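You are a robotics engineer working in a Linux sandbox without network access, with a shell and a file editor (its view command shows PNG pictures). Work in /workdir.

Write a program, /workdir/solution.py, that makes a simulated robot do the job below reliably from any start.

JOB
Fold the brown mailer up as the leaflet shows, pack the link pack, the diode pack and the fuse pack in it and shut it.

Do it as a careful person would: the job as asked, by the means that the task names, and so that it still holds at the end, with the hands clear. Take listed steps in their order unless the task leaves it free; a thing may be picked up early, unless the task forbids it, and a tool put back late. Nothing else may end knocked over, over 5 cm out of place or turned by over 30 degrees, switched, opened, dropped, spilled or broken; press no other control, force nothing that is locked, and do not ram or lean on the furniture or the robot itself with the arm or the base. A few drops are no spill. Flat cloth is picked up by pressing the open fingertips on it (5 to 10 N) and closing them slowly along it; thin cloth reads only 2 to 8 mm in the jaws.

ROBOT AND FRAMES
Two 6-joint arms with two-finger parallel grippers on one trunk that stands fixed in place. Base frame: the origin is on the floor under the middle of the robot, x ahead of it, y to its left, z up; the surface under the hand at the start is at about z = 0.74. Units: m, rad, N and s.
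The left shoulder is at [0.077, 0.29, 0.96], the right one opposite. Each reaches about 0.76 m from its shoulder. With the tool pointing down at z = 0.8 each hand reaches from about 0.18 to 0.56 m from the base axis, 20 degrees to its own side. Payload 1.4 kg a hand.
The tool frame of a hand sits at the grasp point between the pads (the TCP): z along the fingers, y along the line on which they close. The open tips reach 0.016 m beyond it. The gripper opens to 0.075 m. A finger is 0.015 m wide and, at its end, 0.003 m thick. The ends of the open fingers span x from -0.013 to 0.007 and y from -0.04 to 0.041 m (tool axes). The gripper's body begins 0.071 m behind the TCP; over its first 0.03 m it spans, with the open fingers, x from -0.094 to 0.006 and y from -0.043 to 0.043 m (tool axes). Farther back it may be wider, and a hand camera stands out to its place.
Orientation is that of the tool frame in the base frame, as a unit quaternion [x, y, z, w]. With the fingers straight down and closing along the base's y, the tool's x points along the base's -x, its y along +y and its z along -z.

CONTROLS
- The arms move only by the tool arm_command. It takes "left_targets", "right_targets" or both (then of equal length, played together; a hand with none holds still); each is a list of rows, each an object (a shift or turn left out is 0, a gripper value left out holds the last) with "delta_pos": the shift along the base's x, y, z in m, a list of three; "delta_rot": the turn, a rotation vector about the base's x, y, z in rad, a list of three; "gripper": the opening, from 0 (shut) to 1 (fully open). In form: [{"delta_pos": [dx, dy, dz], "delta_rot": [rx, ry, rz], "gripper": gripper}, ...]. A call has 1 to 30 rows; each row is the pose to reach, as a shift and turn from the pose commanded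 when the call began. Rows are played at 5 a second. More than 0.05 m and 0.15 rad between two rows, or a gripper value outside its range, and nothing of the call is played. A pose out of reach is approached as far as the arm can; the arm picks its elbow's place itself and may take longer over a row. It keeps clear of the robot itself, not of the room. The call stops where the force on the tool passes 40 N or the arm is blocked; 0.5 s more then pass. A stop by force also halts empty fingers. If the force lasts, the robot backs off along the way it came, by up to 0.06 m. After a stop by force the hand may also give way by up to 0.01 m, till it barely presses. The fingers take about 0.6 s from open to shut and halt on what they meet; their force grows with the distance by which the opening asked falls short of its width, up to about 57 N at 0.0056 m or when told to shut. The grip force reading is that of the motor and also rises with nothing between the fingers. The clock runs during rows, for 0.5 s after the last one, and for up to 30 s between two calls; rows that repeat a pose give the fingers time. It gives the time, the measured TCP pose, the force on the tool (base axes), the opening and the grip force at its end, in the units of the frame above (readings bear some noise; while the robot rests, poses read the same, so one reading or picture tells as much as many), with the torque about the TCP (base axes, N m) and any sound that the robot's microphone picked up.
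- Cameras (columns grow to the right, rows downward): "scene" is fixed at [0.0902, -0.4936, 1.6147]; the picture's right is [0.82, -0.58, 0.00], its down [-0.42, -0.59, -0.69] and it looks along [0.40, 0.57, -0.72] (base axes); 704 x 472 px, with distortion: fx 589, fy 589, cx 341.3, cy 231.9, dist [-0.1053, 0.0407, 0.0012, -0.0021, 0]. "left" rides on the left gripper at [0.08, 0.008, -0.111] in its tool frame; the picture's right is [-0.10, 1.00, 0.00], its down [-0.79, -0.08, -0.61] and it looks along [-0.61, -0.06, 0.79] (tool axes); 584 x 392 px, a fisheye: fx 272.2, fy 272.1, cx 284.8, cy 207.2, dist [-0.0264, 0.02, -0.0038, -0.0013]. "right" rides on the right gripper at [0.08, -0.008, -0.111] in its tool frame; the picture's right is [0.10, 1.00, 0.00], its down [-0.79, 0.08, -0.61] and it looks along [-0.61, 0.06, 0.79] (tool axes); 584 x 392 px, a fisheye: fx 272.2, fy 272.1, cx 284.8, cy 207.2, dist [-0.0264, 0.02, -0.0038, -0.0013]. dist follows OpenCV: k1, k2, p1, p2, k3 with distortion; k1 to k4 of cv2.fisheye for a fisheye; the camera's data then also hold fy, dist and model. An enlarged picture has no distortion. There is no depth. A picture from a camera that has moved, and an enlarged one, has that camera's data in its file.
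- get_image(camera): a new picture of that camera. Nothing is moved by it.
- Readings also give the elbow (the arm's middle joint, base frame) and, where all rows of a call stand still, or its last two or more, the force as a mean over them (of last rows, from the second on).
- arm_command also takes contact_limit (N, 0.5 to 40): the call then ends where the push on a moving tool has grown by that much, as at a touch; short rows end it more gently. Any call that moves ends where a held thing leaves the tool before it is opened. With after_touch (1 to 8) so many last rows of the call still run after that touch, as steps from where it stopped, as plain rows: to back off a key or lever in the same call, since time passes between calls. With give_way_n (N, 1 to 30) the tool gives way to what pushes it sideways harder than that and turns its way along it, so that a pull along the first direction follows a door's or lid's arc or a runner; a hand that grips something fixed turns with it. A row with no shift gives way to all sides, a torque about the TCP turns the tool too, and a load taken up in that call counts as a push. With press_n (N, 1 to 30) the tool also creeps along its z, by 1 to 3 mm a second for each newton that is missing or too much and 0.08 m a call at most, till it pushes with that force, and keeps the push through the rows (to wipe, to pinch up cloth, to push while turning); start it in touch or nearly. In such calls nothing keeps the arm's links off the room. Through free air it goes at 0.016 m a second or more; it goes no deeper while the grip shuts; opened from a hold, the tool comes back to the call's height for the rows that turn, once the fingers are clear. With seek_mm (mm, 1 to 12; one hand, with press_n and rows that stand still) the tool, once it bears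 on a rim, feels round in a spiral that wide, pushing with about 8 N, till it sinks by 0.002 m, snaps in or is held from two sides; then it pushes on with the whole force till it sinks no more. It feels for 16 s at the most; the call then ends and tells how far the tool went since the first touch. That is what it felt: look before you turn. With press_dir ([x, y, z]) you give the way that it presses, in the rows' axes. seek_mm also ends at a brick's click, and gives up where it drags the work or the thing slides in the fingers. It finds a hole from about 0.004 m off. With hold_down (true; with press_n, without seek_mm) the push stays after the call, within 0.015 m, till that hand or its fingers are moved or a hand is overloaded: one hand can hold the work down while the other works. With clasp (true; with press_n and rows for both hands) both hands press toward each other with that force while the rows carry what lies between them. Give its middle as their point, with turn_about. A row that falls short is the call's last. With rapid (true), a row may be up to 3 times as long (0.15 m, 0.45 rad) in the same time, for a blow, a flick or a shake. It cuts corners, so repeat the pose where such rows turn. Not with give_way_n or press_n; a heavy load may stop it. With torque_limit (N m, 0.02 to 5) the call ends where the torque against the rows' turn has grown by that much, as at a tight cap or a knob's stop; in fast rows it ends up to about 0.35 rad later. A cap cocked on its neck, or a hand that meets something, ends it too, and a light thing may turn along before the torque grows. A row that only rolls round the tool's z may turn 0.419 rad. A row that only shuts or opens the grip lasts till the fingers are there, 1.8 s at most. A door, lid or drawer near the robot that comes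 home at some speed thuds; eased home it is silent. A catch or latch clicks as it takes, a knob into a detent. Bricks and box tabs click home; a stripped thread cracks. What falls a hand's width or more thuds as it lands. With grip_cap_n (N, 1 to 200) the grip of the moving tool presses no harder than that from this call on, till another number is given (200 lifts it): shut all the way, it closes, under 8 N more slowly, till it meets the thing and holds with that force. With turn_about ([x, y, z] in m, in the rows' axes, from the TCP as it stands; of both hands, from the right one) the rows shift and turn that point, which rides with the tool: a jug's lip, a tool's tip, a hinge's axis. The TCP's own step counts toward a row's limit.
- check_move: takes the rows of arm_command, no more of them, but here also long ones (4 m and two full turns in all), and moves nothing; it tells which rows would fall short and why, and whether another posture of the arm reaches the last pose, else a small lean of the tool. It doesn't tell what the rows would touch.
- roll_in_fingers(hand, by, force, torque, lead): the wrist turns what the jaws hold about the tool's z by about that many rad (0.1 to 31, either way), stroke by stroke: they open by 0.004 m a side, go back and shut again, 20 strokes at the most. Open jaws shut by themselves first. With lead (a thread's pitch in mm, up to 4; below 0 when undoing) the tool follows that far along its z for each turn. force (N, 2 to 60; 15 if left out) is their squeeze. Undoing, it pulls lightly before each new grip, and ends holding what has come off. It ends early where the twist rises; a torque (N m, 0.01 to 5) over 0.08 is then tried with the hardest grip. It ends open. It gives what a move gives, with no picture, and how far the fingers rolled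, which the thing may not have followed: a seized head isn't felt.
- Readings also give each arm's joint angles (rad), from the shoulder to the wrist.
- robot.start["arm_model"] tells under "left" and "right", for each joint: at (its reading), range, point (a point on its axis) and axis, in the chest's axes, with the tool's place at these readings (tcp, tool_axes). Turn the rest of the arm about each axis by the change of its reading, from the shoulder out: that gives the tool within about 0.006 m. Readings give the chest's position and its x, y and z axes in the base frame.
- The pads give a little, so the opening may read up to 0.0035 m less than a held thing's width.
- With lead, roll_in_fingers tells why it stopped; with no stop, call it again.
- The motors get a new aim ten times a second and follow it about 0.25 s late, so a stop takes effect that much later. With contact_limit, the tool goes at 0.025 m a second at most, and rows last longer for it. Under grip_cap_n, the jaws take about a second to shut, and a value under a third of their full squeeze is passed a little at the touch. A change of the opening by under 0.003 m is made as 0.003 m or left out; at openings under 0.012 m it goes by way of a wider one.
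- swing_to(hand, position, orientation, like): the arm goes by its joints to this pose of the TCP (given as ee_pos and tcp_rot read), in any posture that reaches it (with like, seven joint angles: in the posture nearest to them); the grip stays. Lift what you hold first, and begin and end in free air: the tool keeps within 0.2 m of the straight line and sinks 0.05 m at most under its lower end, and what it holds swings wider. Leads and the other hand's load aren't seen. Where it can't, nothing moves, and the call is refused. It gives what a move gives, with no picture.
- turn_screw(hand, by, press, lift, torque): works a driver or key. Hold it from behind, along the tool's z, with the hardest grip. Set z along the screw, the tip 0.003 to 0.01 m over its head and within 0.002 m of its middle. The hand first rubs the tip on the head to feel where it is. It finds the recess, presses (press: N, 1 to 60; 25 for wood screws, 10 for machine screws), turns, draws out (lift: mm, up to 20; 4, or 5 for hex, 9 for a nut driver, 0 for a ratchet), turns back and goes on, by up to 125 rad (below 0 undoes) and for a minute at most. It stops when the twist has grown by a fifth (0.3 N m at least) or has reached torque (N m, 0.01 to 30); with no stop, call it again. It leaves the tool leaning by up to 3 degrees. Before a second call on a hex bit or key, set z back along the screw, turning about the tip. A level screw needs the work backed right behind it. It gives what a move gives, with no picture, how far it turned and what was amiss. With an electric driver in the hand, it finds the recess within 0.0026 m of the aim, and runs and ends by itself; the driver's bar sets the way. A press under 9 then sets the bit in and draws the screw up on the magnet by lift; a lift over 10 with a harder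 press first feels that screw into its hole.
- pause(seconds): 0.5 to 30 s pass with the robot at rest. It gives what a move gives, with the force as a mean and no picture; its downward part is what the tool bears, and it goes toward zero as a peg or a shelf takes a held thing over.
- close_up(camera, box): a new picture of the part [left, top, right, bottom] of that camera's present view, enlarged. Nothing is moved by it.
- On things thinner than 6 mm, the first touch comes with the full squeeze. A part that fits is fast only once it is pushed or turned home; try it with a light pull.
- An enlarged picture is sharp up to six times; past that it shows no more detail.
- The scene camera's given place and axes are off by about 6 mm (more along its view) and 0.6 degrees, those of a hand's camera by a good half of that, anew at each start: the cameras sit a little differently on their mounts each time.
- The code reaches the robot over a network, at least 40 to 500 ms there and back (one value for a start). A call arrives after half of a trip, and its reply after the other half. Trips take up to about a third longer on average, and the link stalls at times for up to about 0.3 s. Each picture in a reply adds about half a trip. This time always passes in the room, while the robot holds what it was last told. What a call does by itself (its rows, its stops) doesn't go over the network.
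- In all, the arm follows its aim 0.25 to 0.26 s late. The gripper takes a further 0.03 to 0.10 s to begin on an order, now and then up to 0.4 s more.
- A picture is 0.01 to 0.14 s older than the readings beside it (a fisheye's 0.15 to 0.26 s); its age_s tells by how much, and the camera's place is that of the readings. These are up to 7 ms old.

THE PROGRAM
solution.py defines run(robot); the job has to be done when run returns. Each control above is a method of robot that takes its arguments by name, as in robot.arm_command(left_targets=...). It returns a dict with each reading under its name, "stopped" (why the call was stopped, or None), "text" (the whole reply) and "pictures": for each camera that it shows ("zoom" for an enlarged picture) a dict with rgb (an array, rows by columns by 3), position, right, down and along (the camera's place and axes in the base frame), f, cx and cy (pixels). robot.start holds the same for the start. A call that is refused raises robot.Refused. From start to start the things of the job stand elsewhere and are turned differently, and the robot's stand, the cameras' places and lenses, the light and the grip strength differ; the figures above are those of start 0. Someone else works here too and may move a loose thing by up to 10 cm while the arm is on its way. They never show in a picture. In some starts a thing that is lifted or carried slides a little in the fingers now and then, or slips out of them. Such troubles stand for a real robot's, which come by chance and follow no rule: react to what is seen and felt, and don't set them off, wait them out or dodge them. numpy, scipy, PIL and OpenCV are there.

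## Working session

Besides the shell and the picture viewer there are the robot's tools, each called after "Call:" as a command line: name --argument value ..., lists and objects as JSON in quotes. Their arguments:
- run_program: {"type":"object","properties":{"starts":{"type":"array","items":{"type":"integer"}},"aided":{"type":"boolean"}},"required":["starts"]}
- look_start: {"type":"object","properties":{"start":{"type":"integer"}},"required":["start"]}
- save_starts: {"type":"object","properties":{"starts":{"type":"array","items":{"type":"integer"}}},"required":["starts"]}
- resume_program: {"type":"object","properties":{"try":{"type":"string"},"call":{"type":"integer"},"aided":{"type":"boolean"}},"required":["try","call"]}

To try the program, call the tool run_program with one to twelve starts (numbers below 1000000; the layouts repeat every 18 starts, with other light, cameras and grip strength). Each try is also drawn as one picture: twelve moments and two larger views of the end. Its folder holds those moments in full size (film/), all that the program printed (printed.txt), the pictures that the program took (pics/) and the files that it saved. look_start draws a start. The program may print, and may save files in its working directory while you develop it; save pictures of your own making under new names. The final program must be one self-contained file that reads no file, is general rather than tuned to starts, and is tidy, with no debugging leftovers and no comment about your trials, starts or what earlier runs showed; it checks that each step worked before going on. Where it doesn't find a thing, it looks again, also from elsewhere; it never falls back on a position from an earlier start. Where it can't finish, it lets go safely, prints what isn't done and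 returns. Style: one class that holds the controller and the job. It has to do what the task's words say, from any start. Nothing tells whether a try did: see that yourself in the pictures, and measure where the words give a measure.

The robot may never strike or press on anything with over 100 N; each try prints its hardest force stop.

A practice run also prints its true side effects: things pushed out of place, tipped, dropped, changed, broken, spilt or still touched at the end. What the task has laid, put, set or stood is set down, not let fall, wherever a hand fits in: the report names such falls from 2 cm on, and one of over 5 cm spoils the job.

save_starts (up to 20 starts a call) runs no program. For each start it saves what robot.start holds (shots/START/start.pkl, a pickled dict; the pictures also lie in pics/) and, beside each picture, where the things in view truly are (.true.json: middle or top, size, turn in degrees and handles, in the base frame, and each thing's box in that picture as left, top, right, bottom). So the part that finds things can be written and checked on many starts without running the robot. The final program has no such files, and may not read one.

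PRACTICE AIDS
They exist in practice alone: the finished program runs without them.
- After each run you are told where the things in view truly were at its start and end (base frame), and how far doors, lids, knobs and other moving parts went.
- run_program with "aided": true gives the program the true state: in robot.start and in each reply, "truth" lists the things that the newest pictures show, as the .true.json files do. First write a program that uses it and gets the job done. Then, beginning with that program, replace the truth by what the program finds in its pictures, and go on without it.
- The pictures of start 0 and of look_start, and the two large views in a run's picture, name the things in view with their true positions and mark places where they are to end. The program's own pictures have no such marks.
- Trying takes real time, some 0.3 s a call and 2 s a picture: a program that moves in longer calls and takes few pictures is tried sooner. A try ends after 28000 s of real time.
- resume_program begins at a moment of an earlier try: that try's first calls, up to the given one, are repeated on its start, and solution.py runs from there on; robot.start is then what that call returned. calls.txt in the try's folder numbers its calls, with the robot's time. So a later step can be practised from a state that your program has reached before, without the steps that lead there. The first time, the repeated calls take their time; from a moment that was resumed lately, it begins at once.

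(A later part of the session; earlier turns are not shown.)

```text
truly, at the end (base frame, m): brown mailer right wall top middle [0.349, -0.063, 0.807], turned to 88.1 degrees (shut 90.0, open 0.0); brown mailer right outer wall middle [0.349, -0.067, 0.774], turned to 89.6 degrees (shut 90.0, open 0.0); brown mailer left wall top middle [0.363, 0.136, 0.807], turned to 86.0 degrees (shut 90.0, open 0.0); brown mailer right lid wing middle [0.35, -0.056, 0.78], turned to 89.1 degrees (shut 90.0, open 0.0); brown mailer right inner wall middle [0.349, -0.06, 0.775], turned to 91.3 degrees (shut 90.0, open 0.0); brown mailer left outer wall middle [0.363, 0.14, 0.774], turned to 89.6 degrees (shut 90.0, open 0.0); brown mailer left lid wing middle [0.363, 0.129, 0.78], turned to 89.1 degrees (shut 90.0, open 0.0); brown mailer left inner wall middle [0.362, 0.133, 0.775], turned to 93.3 degrees (shut 90.0, open 0.0); brown mailer lid middle [0.356, 0.036, 0.804], turned to 91.2 degrees (shut 90.0, open 0.0); brown mailer back wall middle [0.411, 0.033, 0.774], turned to 91.1 degrees (shut 90.0, open 0.0); brown mailer tuck flap middle [0.302, 0.04, 0.773], turned to 88.4 degrees (shut 90.0, open 0.0); brown mailer front wall middle [0.299, 0.04, 0.774], turned to 89.2 degrees (shut 90.0, open 0.0); four-stud strip middle [0.28, -0.35, 0.745], turned -3.0 degrees; five-stud strip middle [0.45, -0.365, 0.745], turned 2.0 degrees; three-stud strip middle [0.3, -0.4, 0.745], turned 1.0 degrees; orange riser middle [0.35, -0.45, 0.745], turned -86.0 degrees
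truly, parts that move: brown mailer front wall turns from 90 (shut) to 0 (open) degrees: 0 at the start, 0 to 146.6 on the way, 89.2 at the end; brown mailer right back ear turns from 90 (shut) to 0 (open) degrees: 0 at the start, 0 to 164 on the way, 89.5 at the end; brown mailer left front ear turns from 90 (shut) to 0 (open) degrees: -0 at the start, -27.9 to 149.2 on the way, 89.5 at the end; brown mailer right inner wall turns from 90 (shut) to 0 (open) degrees: 0 at the start, 0 to 136.1 on the way, 91.3 at the end; brown mailer left outer wall turns from 90 (shut) to 0 (open) degrees: -0 at the start, -0.1 to 90.4 on the way, 89.6 at the end; brown mailer right wall top turns from 90 (shut) to 0 (open) degrees: 0 at the start, -0.9 to 89 on the way, 88.1 at the end; brown mailer right lid wing turns from 90 (shut) to 0 (open) degrees: 0 at the start, -11.7 to 153.5 on the way, 89.1 at the end; brown mailer right outer wall turns from 90 (shut) to 0 (open) degrees: -0 at the start, -0.1 to 90.5 on the way, 89.6 at the end
Setback: the right back ear did not stay folded
END shut the lid 403 835  box(-1,-1)-0 lfe=90 lo=90 lt=86 li=93 lw=89 rfe=90 rbe=90 ro=90 rt=88 ri=91 rw=89

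start 60: the program ran to its end; ended at 1023 s after 444 calls; force stops 0; side effects: none; picture: runs/080_start60/film.png
truly, at the start (base frame, m): brown mailer middle [0.436, 0.152, 0.741], turned -88.0 degrees; link pack middle [0.569, -0.149, 0.748], turned 9.0 degrees; brown mailer inside top [0.44, 0.152, 0.743], turned -88.0 degrees; diode pack middle [0.621, -0.052, 0.748], turned -139.0 degrees; fuse pack middle [0.551, 0.445, 0.748], turned -116.0 degrees; brown mailer left front ear middle [0.344, 0.274, 0.741], turned to -0.0 degrees (shut 90.0, open 0.0); brown mailer left outer wall middle [0.431, 0.287, 0.741], turned to -0.0 degrees (shut 90.0, open 0.0); brown mailer left wall top middle [0.43, 0.323, 0.741], turned to 0.0 degrees (shut 90.0, open 0.0); brown mailer left inner wall middle [0.429, 0.359, 0.741], turned to 0.0 degrees (shut 90.0, open 0.0); two-stud strip middle [0.36, -0.305, 0.745], turned -5.0 degrees; brown mailer front wall middle [0.347, 0.149, 0.741], turned to 0.0 degrees (shut 90.0, open 0.0); beige fuse middle [0.415, -0.615, 0.745], turned -2.0 degrees; brown mailer left back ear middle [0.519, 0.279, 0.741], turned to 0.0 degrees (shut 90.0, open 0.0); orange riser middle [0.45, -0.3, 0.745], turned -86.0 degrees; three-stud strip middle [0.4, -0.25, 0.745], turned 1.0 degrees; blue switch middle [0.407, -0.67, 0.753], slid to 0.0 (shut 0.0, open 0.006)
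truly, at the end (base frame, m): link pack middle [0.383, 0.035, 0.751], turned -9.0 degrees; brown mailer inside top [0.393, 0.088, 0.743], turned -98.0 degrees; diode pack middle [0.395, 0.088, 0.751], turned 172.0 degrees; fuse pack middle [0.401, 0.138, 0.751], turned 173.0 degrees; brown mailer right lid wing middle [0.432, -0.035, 0.862], turned to -1.1 degrees (shut 90.0, open 0.0); brown mailer right wall top middle [0.376, -0.011, 0.807], turned to 86.8 degrees (shut 90.0, open 0.0); brown mailer left wall top middle [0.403, 0.188, 0.807], turned to 88.8 degrees (shut 90.0, open 0.0); brown mailer left lid wing middle [0.462, 0.196, 0.862], turned to 1.3 degrees (shut 90.0, open 0.0); brown mailer right outer wall middle [0.376, -0.014, 0.774], turned to 89.6 degrees (shut 90.0, open 0.0); brown mailer right inner wall middle [0.376, -0.007, 0.775], turned to 92.6 degrees (shut 90.0, open 0.0); four-stud strip middle [0.38, -0.2, 0.745], turned -3.0 degrees; brown mailer left outer wall middle [0.403, 0.191, 0.774], turned to 89.6 degrees (shut 90.0, open 0.0); brown mailer left inner wall middle [0.402, 0.184, 0.775], turned to 90.5 degrees (shut 90.0, open 0.0); three-stud strip middle [0.4, -0.25, 0.745], turned 1.0 degrees; brown mailer lid middle [0.447, 0.081, 0.861], turned to -1.1 degrees (shut 90.0, open 0.0); brown mailer tuck flap middle [0.449, 0.08, 0.945], turned to 1.1 degrees (shut 90.0, open 0.0)
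truly, parts that move: brown mailer left front ear turns from 90 (shut) to 0 (open) degrees: -0 at the start, -25.5 to 149.4 on the way, 89.5 at the end; brown mailer left outer wall turns from 90 (shut) to 0 (open) degrees: -0 at the start, -0.1 to 90.5 on the way, 89.6 at the end; brown mailer left wall top turns from 90 (shut) to 0 (open) degrees: 0 at the start, -0.1 to 90.4 on the way, 88.8 at the end; brown mailer left inner wall turns from 90 (shut) to 0 (open) degrees: 0 at the start, 0 to 136.4 on the way, 90.5 at the end; brown mailer front wall turns from 90 (shut) to 0 (open) degrees: 0 at the start, 0 to 145.7 on the way, 90.3 at the end; brown mailer left back ear turns from 90 (shut) to 0 (open) degrees: 0 at the start, 0 to 151.5 on the way, 89.5 at the end; blue switch slides from 0 (shut) to 6 (open) mm: 0 at the start, 0 to 0 on the way, 0 at the end; brown mailer right front ear turns from 90 (shut) to 0 (open) degrees: -0 at the start, -25.5 to 150.6 on the way, 89.5 at the end
Setback: the link pack could not be packed
Setback: the flap would not give way
Setback: the flap would not give way
Setback: the flap would not give way
Setback: the flap would not give way
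Stopped: the flap would not give way. Not done: fold the tuck flap, fold the right wing, fold the left wing, shut the lid
END fold the tuck flap 444 1023  box(1,-1)-1 lfe=90 lo=90 lt=89 lw=1 rfe=90 rbe=90 ro=90 rt=87 ri=93 rw=-1

start 61: the program ran to its end; ended at 1028 s after 476 calls; force stops 0; side effects: none; picture: runs/080_start61/film.png
truly, at the start (base frame, m): brown mailer middle [0.43, 0.164, 0.741], turned -76.0 degrees; link pack middle [0.488, -0.142, 0.748], turned 161.0 degrees; brown mailer inside top [0.434, 0.165, 0.743], turned -76.0 degrees; diode pack middle [0.692, -0.064, 0.748], turned 170.0 degrees; fuse pack middle [0.656, 0.393, 0.748], turned -175.0 degrees; brown mailer left front ear middle [0.315, 0.264, 0.741], turned to -0.0 degrees (shut 90.0, open 0.0); brown mailer left outer wall middle [0.397, 0.296, 0.741], turned to -0.0 degrees (shut 90.0, open 0.0); brown mailer left wall top middle [0.388, 0.331, 0.741], turned to 0.0 degrees (shut 90.0, open 0.0); brown mailer left inner wall middle [0.38, 0.365, 0.741], turned to 0.0 degrees (shut 90.0, open 0.0); two-stud strip middle [0.41, -0.305, 0.745], turned -5.0 degrees; brown mailer front wall middle [0.344, 0.142, 0.741], turned to 0.0 degrees (shut 90.0, open 0.0); brown mailer left back ear middle [0.485, 0.307, 0.741], turned to 0.0 degrees (shut 90.0, open 0.0); three-stud strip middle [0.45, -0.25, 0.745], turned 1.0 degrees; brown mailer back wall middle [0.517, 0.186, 0.741], turned to -0.0 degrees (shut 90.0, open 0.0); orange riser middle [0.5, -0.3, 0.745], turned -86.0 degrees; four-stud strip middle [0.43, -0.2, 0.745], turned -3.0 degrees
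truly, at the end (base frame, m): brown mailer middle [0.397, 0.039, 0.741], turned -7.0 degrees; link pack middle [0.403, 0.049, 0.751], turned -98.0 degrees; diode pack middle [0.359, 0.055, 0.751], turned -97.0 degrees; fuse pack middle [0.321, 0.062, 0.751], turned -97.0 degrees; brown mailer tuck flap middle [0.395, 0.022, 0.921], turned to 31.0 degrees (shut 90.0, open 0.0); brown mailer front wall middle [0.39, -0.017, 0.774], turned to 90.0 degrees (shut 90.0, open 0.0); four-stud strip middle [0.43, -0.2, 0.745], turned -3.0 degrees; brown mailer left front ear middle [0.293, 0.02, 0.773], turned to 89.5 degrees (shut 90.0, open 0.0); brown mailer left wall top middle [0.297, 0.051, 0.806], turned to 93.5 degrees (shut 90.0, open 0.0); brown mailer lid middle [0.401, 0.07, 0.856], turned to 24.6 degrees (shut 90.0, open 0.0); brown mailer left inner wall middle [0.301, 0.051, 0.774], turned to 85.8 degrees (shut 90.0, open 0.0); brown mailer left lid wing middle [0.285, 0.083, 0.855], turned to 3.4 degrees (shut 90.0, open 0.0); brown mailer left outer wall middle [0.294, 0.051, 0.774], turned to 89.6 degrees (shut 90.0, open 0.0); brown mailer right lid wing middle [0.488, 0.037, 0.846], turned to 93.5 degrees (shut 90.0, open 0.0); three-stud strip middle [0.45, -0.25, 0.745], turned 1.0 degrees; brown mailer right wall top middle [0.496, 0.026, 0.807], turned to 86.1 degrees (shut 90.0, open 0.0)
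truly, parts that move: brown mailer left front ear turns from 90 (shut) to 0 (open) degrees: -0 at the start, -25.8 to 149.6 on the way, 89.5 at the end; brown mailer left outer wall turns from 90 (shut) to 0 (open) degrees: -0 at the start, -0.1 to 90.4 on the way, 89.6 at the end; brown mailer left wall top turns from 90 (shut) to 0 (open) degrees: 0 at the start, -0.2 to 95.6 on the way, 93.5 at the end; brown mailer left inner wall turns from 90 (shut) to 0 (open) degrees: 0 at the start, 0 to 134.6 on the way, 85.8 at the end; brown mailer front wall turns from 90 (shut) to 0 (open) degrees: 0 at the start, 0 to 145.8 on the way, 90 at the end; brown mailer left back ear turns from 90 (shut) to 0 (open) degrees: 0 at the start, 0 to 153.4 on the way, 89.5 at the end; brown mailer back wall turns from 90 (shut) to 0 (open) degrees: -0 at the start, -0.1 to 92.2 on the way, 91.2 at the end; brown mailer right front ear turns from 90 (shut) to 0 (open) degrees: -0 at the start, -25.8 to 150.3 on the way, 89.5 at the end
Setback: the lid did not stay folded
Setback: the lid did not stay folded
Setback: the mailer was not recognised
Setback: the lid did not stay folded
Stopped: the lid did not stay folded. Not done: shut the lid
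END shut the lid 476 1028  box(1,-5)0 front=90 lid=25 tuck=31 lfe=90 lo=90 lt=94 li=86 lw=3 rfe=90 rw=94

start 65: the program ran to its end; ended at 902 s after 404 calls; force stops 0; side effects: none; picture: runs/080_start65/film.png
truly, at the start (base frame, m): brown mailer middle [0.438, 0.084, 0.741], turned -86.0 degrees; link pack middle [0.678, -0.249, 0.748], turned 169.0 degrees; brown mailer inside top [0.442, 0.084, 0.743], turned -86.0 degrees; diode pack middle [0.614, -0.136, 0.748], turned 16.0 degrees; fuse pack middle [0.699, 0.29, 0.748], turned -157.0 degrees; brown mailer left front ear middle [0.342, 0.202, 0.741], turned to -0.0 degrees (shut 90.0, open 0.0); brown mailer left outer wall middle [0.429, 0.219, 0.741], turned to -0.0 degrees (shut 90.0, open 0.0); brown mailer front wall middle [0.35, 0.077, 0.741], turned to 0.0 degrees (shut 90.0, open 0.0); brown mailer left wall top middle [0.426, 0.255, 0.741], turned to 0.0 degrees (shut 90.0, open 0.0); two-stud strip middle [0.41, -0.405, 0.745], turned -5.0 degrees; brown mailer left inner wall middle [0.424, 0.29, 0.741], turned to 0.0 degrees (shut 90.0, open 0.0); brown mailer left back ear middle [0.517, 0.215, 0.741], turned to 0.0 degrees (shut 90.0, open 0.0); brown mailer back wall middle [0.527, 0.09, 0.741], turned to -0.0 degrees (shut 90.0, open 0.0); three-stud strip middle [0.45, -0.35, 0.745], turned 1.0 degrees; orange riser middle [0.5, -0.4, 0.745], turned -86.0 degrees; brown mailer right front ear middle [0.36, -0.047, 0.741], turned to -0.0 degrees (shut 90.0, open 0.0)
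truly, at the end (base frame, m): brown mailer right wall top middle [0.388, -0.069, 0.807], turned to 90.3 degrees (shut 90.0, open 0.0); brown mailer right outer wall middle [0.388, -0.072, 0.774], turned to 89.6 degrees (shut 90.0, open 0.0); brown mailer left wall top middle [0.381, 0.131, 0.807], turned to 86.1 degrees (shut 90.0, open 0.0); brown mailer right lid wing middle [0.388, -0.061, 0.78], turned to 89.1 degrees (shut 90.0, open 0.0); brown mailer right inner wall middle [0.387, -0.065, 0.775], turned to 89.1 degrees (shut 90.0, open 0.0); brown mailer left outer wall middle [0.381, 0.134, 0.774], turned to 89.6 degrees (shut 90.0, open 0.0); brown mailer left lid wing middle [0.382, 0.123, 0.78], turned to 89.1 degrees (shut 90.0, open 0.0); brown mailer left inner wall middle [0.381, 0.127, 0.775], turned to 93.3 degrees (shut 90.0, open 0.0); four-stud strip middle [0.43, -0.3, 0.745], turned -3.0 degrees; brown mailer lid middle [0.385, 0.031, 0.804], turned to 91.2 degrees (shut 90.0, open 0.0); brown mailer front wall middle [0.327, 0.029, 0.774], turned to 89.2 degrees (shut 90.0, open 0.0); brown mailer tuck flap middle [0.33, 0.029, 0.773], turned to 88.4 degrees (shut 90.0, open 0.0); brown mailer back wall middle [0.44, 0.033, 0.774], turned to 91.2 degrees (shut 90.0, open 0.0); three-stud strip middle [0.45, -0.35, 0.745], turned 1.0 degrees; two-stud strip middle [0.41, -0.405, 0.745], turned -5.0 degrees; orange riser middle [0.5, -0.4, 0.745], turned -86.0 degrees
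truly, parts that move: brown mailer left front ear turns from 90 (shut) to 0 (open) degrees: -0 at the start, -26 to 149.5 on the way, 89.5 at the end; brown mailer left outer wall turns from 90 (shut) to 0 (open) degrees: -0 at the start, -0.1 to 90.4 on the way, 89.6 at the end; brown mailer front wall turns from 90 (shut) to 0 (open) degrees: 0 at the start, 0 to 145.9 on the way, 89.2 at the end; brown mailer left wall top turns from 90 (shut) to 0 (open) degrees: 0 at the start, -0.7 to 87.1 on the way, 86.1 at the end; brown mailer left inner wall turns from 90 (shut) to 0 (open) degrees: 0 at the start, 0 to 137 on the way, 93.3 at the end; brown mailer left back ear turns from 90 (shut) to 0 (open) degrees: 0 at the start, 0 to 150.6 on the way, 89.5 at the end; brown mailer back wall turns from 90 (shut) to 0 (open) degrees: -0 at the start, -0.1 to 93.5 on the way, 91.2 at the end; brown mailer right front ear turns from 90 (shut) to 0 (open) degrees: -0 at the start, -26 to 149.9 on the way, 89.5 at the end
END shut the lid 404 901  box(-1,-1)0 lfe=90 lo=90 lt=86 li=93 lw=89 rfe=90 rbe=90 ro=90 rt=90 ri=89 rw=89

start 66: the program ran to its end; ended at 915 s after 416 calls; force stops 0; side effects: none; picture: runs/080_start66/film.png
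truly, at the start (base frame, m): brown mailer middle [0.374, 0.098, 0.741], turned -86.0 degrees; link pack middle [0.336, -0.191, 0.748], turned 2.0 degrees; brown mailer inside top [0.378, 0.099, 0.743], turned -86.0 degrees; diode pack middle [0.528, -0.129, 0.748], turned -128.0 degrees; fuse pack middle [0.551, 0.324, 0.748], turned -122.0 degrees; brown mailer left outer wall middle [0.365, 0.234, 0.741], turned to -0.0 degrees (shut 90.0, open 0.0); brown mailer left front ear middle [0.278, 0.218, 0.741], turned to -0.0 degrees (shut 90.0, open 0.0); brown mailer left wall top middle [0.363, 0.27, 0.741], turned to 0.0 degrees (shut 90.0, open 0.0); brown mailer left inner wall middle [0.36, 0.305, 0.741], turned to 0.0 degrees (shut 90.0, open 0.0); brown mailer left back ear middle [0.453, 0.229, 0.741], turned to 0.0 degrees (shut 90.0, open 0.0); brown mailer front wall middle [0.285, 0.093, 0.741], turned to 0.0 degrees (shut 90.0, open 0.0); brown mailer right front ear middle [0.294, -0.032, 0.741], turned to -0.0 degrees (shut 90.0, open 0.0); brown mailer back wall middle [0.463, 0.104, 0.741], turned to -0.0 degrees (shut 90.0, open 0.0); brown mailer right wall top middle [0.385, -0.073, 0.741], turned to 0.0 degrees (shut 90.0, open 0.0); brown mailer right outer wall middle [0.382, -0.037, 0.741], turned to -0.0 degrees (shut 90.0, open 0.0); brown mailer right inner wall middle [0.387, -0.108, 0.741], turned to 0.0 degrees (shut 90.0, open 0.0)
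truly, at the end (base frame, m): brown mailer left wall top middle [0.383, 0.159, 0.807], turned to 88.1 degrees (shut 90.0, open 0.0); brown mailer right wall top middle [0.388, -0.041, 0.807], turned to 90.2 degrees (shut 90.0, open 0.0); brown mailer left outer wall middle [0.383, 0.162, 0.774], turned to 89.6 degrees (shut 90.0, open 0.0); brown mailer right outer wall middle [0.388, -0.045, 0.774], turned to 89.6 degrees (shut 90.0, open 0.0); brown mailer left lid wing middle [0.385, 0.151, 0.78], turned to 89.1 degrees (shut 90.0, open 0.0); brown mailer left inner wall middle [0.383, 0.155, 0.775], turned to 91.2 degrees (shut 90.0, open 0.0); brown mailer right lid wing middle [0.389, -0.033, 0.78], turned to 89.1 degrees (shut 90.0, open 0.0); brown mailer right inner wall middle [0.388, -0.037, 0.775], turned to 89.2 degrees (shut 90.0, open 0.0); four-stud strip middle [0.346, -0.24, 0.745], turned -3.0 degrees; three-stud strip middle [0.35, -0.3, 0.745], turned 1.0 degrees; brown mailer lid middle [0.386, 0.059, 0.804], turned to 91.2 degrees (shut 90.0, open 0.0); brown mailer front wall middle [0.329, 0.057, 0.774], turned to 89.2 degrees (shut 90.0, open 0.0); brown mailer tuck flap middle [0.332, 0.058, 0.773], turned to 88.4 degrees (shut 90.0, open 0.0); five-stud strip middle [0.5, -0.265, 0.745], turned 2.0 degrees; two-stud strip middle [0.31, -0.355, 0.745], turned -5.0 degrees; orange riser middle [0.4, -0.35, 0.745], turned -86.0 degrees
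truly, parts that move: brown mailer left outer wall turns from 90 (shut) to 0 (open) degrees: -0 at the start, -0.1 to 90.4 on the way, 89.6 at the end; brown mailer left front ear turns from 90 (shut) to 0 (open) degrees: -0 at the start, -27.9 to 149.6 on the way, 89.5 at the end; brown mailer left wall top turns from 90 (shut) to 0 (open) degrees: 0 at the start, -0.8 to 89.4 on the way, 88.1 at the end; brown mailer left inner wall turns from 90 (shut) to 0 (open) degrees: 0 at the start, 0 to 136.3 on the way, 91.2 at the end; brown mailer left back ear turns from 90 (shut) to 0 (open) degrees: 0 at the start, 0 to 152.7 on the way, 89.5 at the end; brown mailer front wall turns from 90 (shut) to 0 (open) degrees: 0 at the start, 0 to 147 on the way, 89.2 at the end; brown mailer right front ear turns from 90 (shut) to 0 (open) degrees: -0 at the start, -27.9 to 149.4 on the way, 89.5 at the end; brown mailer back wall turns from 90 (shut) to 0 (open) degrees: -0 at the start, -0.1 to 91.2 on the way, 91.1 at the end
Setback: the right back ear did not stay folded
Setback: the flap would not give way
END shut the lid 416 914  box(-1,-1)-1 lfe=90 lo=90 lt=88 li=91 lw=89 rfe=90 ro=90 rt=90 ri=89 rw=89

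start 68: the program ran to its end; ended at 784 s after 363 calls; force stops 0; side effects: none; picture: runs/080_start68/film.png
truly, at the start (base frame, m): brown mailer middle [0.408, 0.047, 0.741], turned -87.0 degrees; link pack middle [0.554, -0.221, 0.748], turned 10.0 degrees; brown mailer inside top [0.412, 0.047, 0.743], turned -87.0 degrees; diode pack middle [0.682, -0.205, 0.748], turned 91.0 degrees; fuse pack middle [0.583, 0.293, 0.748], turned -79.0 degrees; brown mailer left front ear middle [0.314, 0.167, 0.741], turned to -0.0 degrees (shut 90.0, open 0.0); brown mailer right inner wall middle [0.42, -0.16, 0.741], turned to 0.0 degrees (shut 90.0, open 0.0); brown mailer right wall top middle [0.418, -0.124, 0.741], turned to 0.0 degrees (shut 90.0, open 0.0); brown mailer front wall middle [0.32, 0.042, 0.741], turned to 0.0 degrees (shut 90.0, open 0.0); brown mailer right front ear middle [0.328, -0.083, 0.741], turned to -0.0 degrees (shut 90.0, open 0.0); brown mailer right outer wall middle [0.416, -0.089, 0.741], turned to -0.0 degrees (shut 90.0, open 0.0); brown mailer left outer wall middle [0.401, 0.183, 0.741], turned to -0.0 degrees (shut 90.0, open 0.0); brown mailer left wall top middle [0.399, 0.219, 0.741], turned to 0.0 degrees (shut 90.0, open 0.0); four-stud strip middle [0.38, -0.3, 0.745], turned -3.0 degrees; brown mailer left inner wall middle [0.397, 0.254, 0.741], turned to 0.0 degrees (shut 90.0, open 0.0); brown mailer right back ear middle [0.503, -0.073, 0.741], turned to 0.0 degrees (shut 90.0, open 0.0)
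truly, at the end (base frame, m): brown mailer right wall top middle [0.384, -0.047, 0.807], turned to 89.5 degrees (shut 90.0, open 0.0); brown mailer left wall top middle [0.386, 0.153, 0.807], turned to 89.5 degrees (shut 90.0, open 0.0); brown mailer right outer wall middle [0.384, -0.051, 0.774], turned to 89.6 degrees (shut 90.0, open 0.0); brown mailer left outer wall middle [0.386, 0.156, 0.774], turned to 89.6 degrees (shut 90.0, open 0.0); brown mailer right lid wing middle [0.385, -0.038, 0.78], turned to 91.6 degrees (shut 90.0, open 0.0); brown mailer right inner wall middle [0.384, -0.044, 0.775], turned to 89.9 degrees (shut 90.0, open 0.0); brown mailer left lid wing middle [0.387, 0.145, 0.78], turned to 89.1 degrees (shut 90.0, open 0.0); brown mailer left inner wall middle [0.386, 0.149, 0.775], turned to 89.9 degrees (shut 90.0, open 0.0); four-stud strip middle [0.38, -0.3, 0.745], turned -3.0 degrees; brown mailer lid middle [0.385, 0.053, 0.804], turned to 91.2 degrees (shut 90.0, open 0.0); brown mailer front wall middle [0.328, 0.053, 0.774], turned to 89.2 degrees (shut 90.0, open 0.0); brown mailer tuck flap middle [0.331, 0.053, 0.773], turned to 88.4 degrees (shut 90.0, open 0.0); three-stud strip middle [0.4, -0.35, 0.745], turned 1.0 degrees; brown mailer back wall middle [0.441, 0.052, 0.774], turned to 91.2 degrees (shut 90.0, open 0.0); two-stud strip middle [0.36, -0.405, 0.745], turned -5.0 degrees; five-stud strip middle [0.55, -0.315, 0.745], turned 2.0 degrees
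truly, parts that move: brown mailer left front ear turns from 90 (shut) to 0 (open) degrees: -0 at the start, -26.2 to 150.6 on the way, 89.5 at the end; brown mailer right inner wall turns from 90 (shut) to 0 (open) degrees: 0 at the start, 0 to 136.9 on the way, 89.9 at the end; brown mailer right wall top turns from 90 (shut) to 0 (open) degrees: 0 at the start, -1 to 90.2 on the way, 89.5 at the end; brown mailer front wall turns from 90 (shut) to 0 (open) degrees: 0 at the start, 0 to 145.9 on the way, 89.2 at the end; brown mailer right front ear turns from 90 (shut) to 0 (open) degrees: -0 at the start, -26.2 to 150.3 on the way, 89.5 at the end; brown mailer right outer wall turns from 90 (shut) to 0 (open) degrees: -0 at the start, -0.1 to 90.5 on the way, 89.6 at the end; brown mailer left outer wall turns from 90 (shut) to 0 (open) degrees: -0 at the start, -0.1 to 90.4 on the way, 89.6 at the end; brown mailer left wall top turns from 90 (shut) to 0 (open) degrees: 0 at the start, -0.7 to 90.7 on the way, 89.5 at the end
END shut the lid 363 783  box(0,-0)-0 lfe=90 lbe=90 lo=90 lt=90 li=90 lw=89 rfe=90 ro=90 rt=90 ri=90 rw=92

start 69: the program ran to its end; ended at 724 s after 338 calls; force stops 0; side effects: none; picture: runs/080_start69/film.png
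truly, at the start (base frame, m): brown mailer middle [0.333, 0.048, 0.741], turned -81.0 degrees; link pack middle [0.463, -0.242, 0.748], turned 7.0 degrees; brown mailer inside top [0.337, 0.049, 0.743], turned -81.0 degrees; diode pack middle [0.559, -0.167, 0.748], turned -103.0 degrees; fuse pack middle [0.443, 0.308, 0.748], turned -17.0 degrees; brown mailer left back ear middle [0.4, 0.185, 0.741], turned to 0.0 degrees (shut 90.0, open 0.0); brown mailer left outer wall middle [0.312, 0.182, 0.741], turned to -0.0 degrees (shut 90.0, open 0.0); brown mailer left wall top middle [0.306, 0.218, 0.741], turned to 0.0 degrees (shut 90.0, open 0.0); brown mailer left inner wall middle [0.3, 0.252, 0.741], turned to 0.0 degrees (shut 90.0, open 0.0); orange riser middle [0.35, -0.4, 0.745], turned -86.0 degrees; brown mailer back wall middle [0.421, 0.062, 0.741], turned to -0.0 degrees (shut 90.0, open 0.0); two-stud strip middle [0.26, -0.405, 0.745], turned -5.0 degrees; brown mailer left lid wing middle [0.489, 0.19, 0.741], turned to 0.0 degrees (shut 90.0, open 0.0); brown mailer left front ear middle [0.227, 0.158, 0.741], turned to -0.0 degrees (shut 90.0, open 0.0); three-stud strip middle [0.3, -0.35, 0.745], turned 1.0 degrees; orange riser middle [0.44, -0.39, 0.745], turned -95.0 degrees
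truly, at the end (base frame, m): brown mailer middle [0.397, 0.094, 0.741], turned -100.0 degrees; link pack middle [0.4, 0.041, 0.751], turned -9.0 degrees; brown mailer inside top [0.401, 0.093, 0.743], turned -100.0 degrees; diode pack middle [0.409, 0.094, 0.751], turned 170.0 degrees; fuse pack middle [0.419, 0.146, 0.751], turned -10.0 degrees; brown mailer right lid wing middle [0.422, -0.028, 0.86], turned to -1.1 degrees (shut 90.0, open 0.0); brown mailer right wall top middle [0.38, -0.005, 0.806], turned to 90.5 degrees (shut 90.0, open 0.0); brown mailer left wall top middle [0.413, 0.193, 0.807], turned to 89.6 degrees (shut 90.0, open 0.0); brown mailer left lid wing middle [0.46, 0.201, 0.86], turned to -0.9 degrees (shut 90.0, open 0.0); brown mailer right outer wall middle [0.379, -0.008, 0.774], turned to 89.6 degrees (shut 90.0, open 0.0); brown mailer left outer wall middle [0.414, 0.196, 0.774], turned to 89.6 degrees (shut 90.0, open 0.0); brown mailer left inner wall middle [0.413, 0.189, 0.775], turned to 89.8 degrees (shut 90.0, open 0.0); brown mailer right inner wall middle [0.381, -0.001, 0.774], turned to 88.9 degrees (shut 90.0, open 0.0); brown mailer tuck flap middle [0.401, 0.093, 0.922], turned to 59.1 degrees (shut 90.0, open 0.0); brown mailer front wall middle [0.341, 0.103, 0.774], turned to 89.8 degrees (shut 90.0, open 0.0); brown mailer lid middle [0.441, 0.086, 0.86], turned to 14.2 degrees (shut 90.0, open 0.0)
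truly, parts that move: brown mailer left back ear turns from 90 (shut) to 0 (open) degrees: 0 at the start, 0 to 157.3 on the way, 89.5 at the end; brown mailer left outer wall turns from 90 (shut) to 0 (open) degrees: -0 at the start, -0.1 to 90.4 on the way, 89.6 at the end; brown mailer left wall top turns from 90 (shut) to 0 (open) degrees: 0 at the start, 0 to 91 on the way, 89.6 at the end; brown mailer left inner wall turns from 90 (shut) to 0 (open) degrees: 0 at the start, 0 to 137.3 on the way, 89.8 at the end; brown mailer back wall turns from 90 (shut) to 0 (open) degrees: -0 at the start, -0.1 to 92.4 on the way, 89.8 at the end; brown mailer left lid wing turns from 90 (shut) to 0 (open) degrees: 0 at the start, -1.7 to 1.7 on the way, -0.9 at the end; brown mailer left front ear turns from 90 (shut) to 0 (open) degrees: -0 at the start, -27.9 to 150.6 on the way, 89.5 at the end; brown mailer right front ear turns from 90 (shut) to 0 (open) degrees: -0 at the start, -27.9 to 148.2 on the way, 89.5 at the end
Stopped: the mailer was not recognised. Not done: fold the tuck flap, fold the right wing, fold the left wing, shut the lid
END fold the tuck flap 338 724  box(7,6)-11 tuck=59 lfe=90 lbe=90 lo=90 lt=90 li=90 lw=-1 ro=90 rt=90 ri=89 rw=-1
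```

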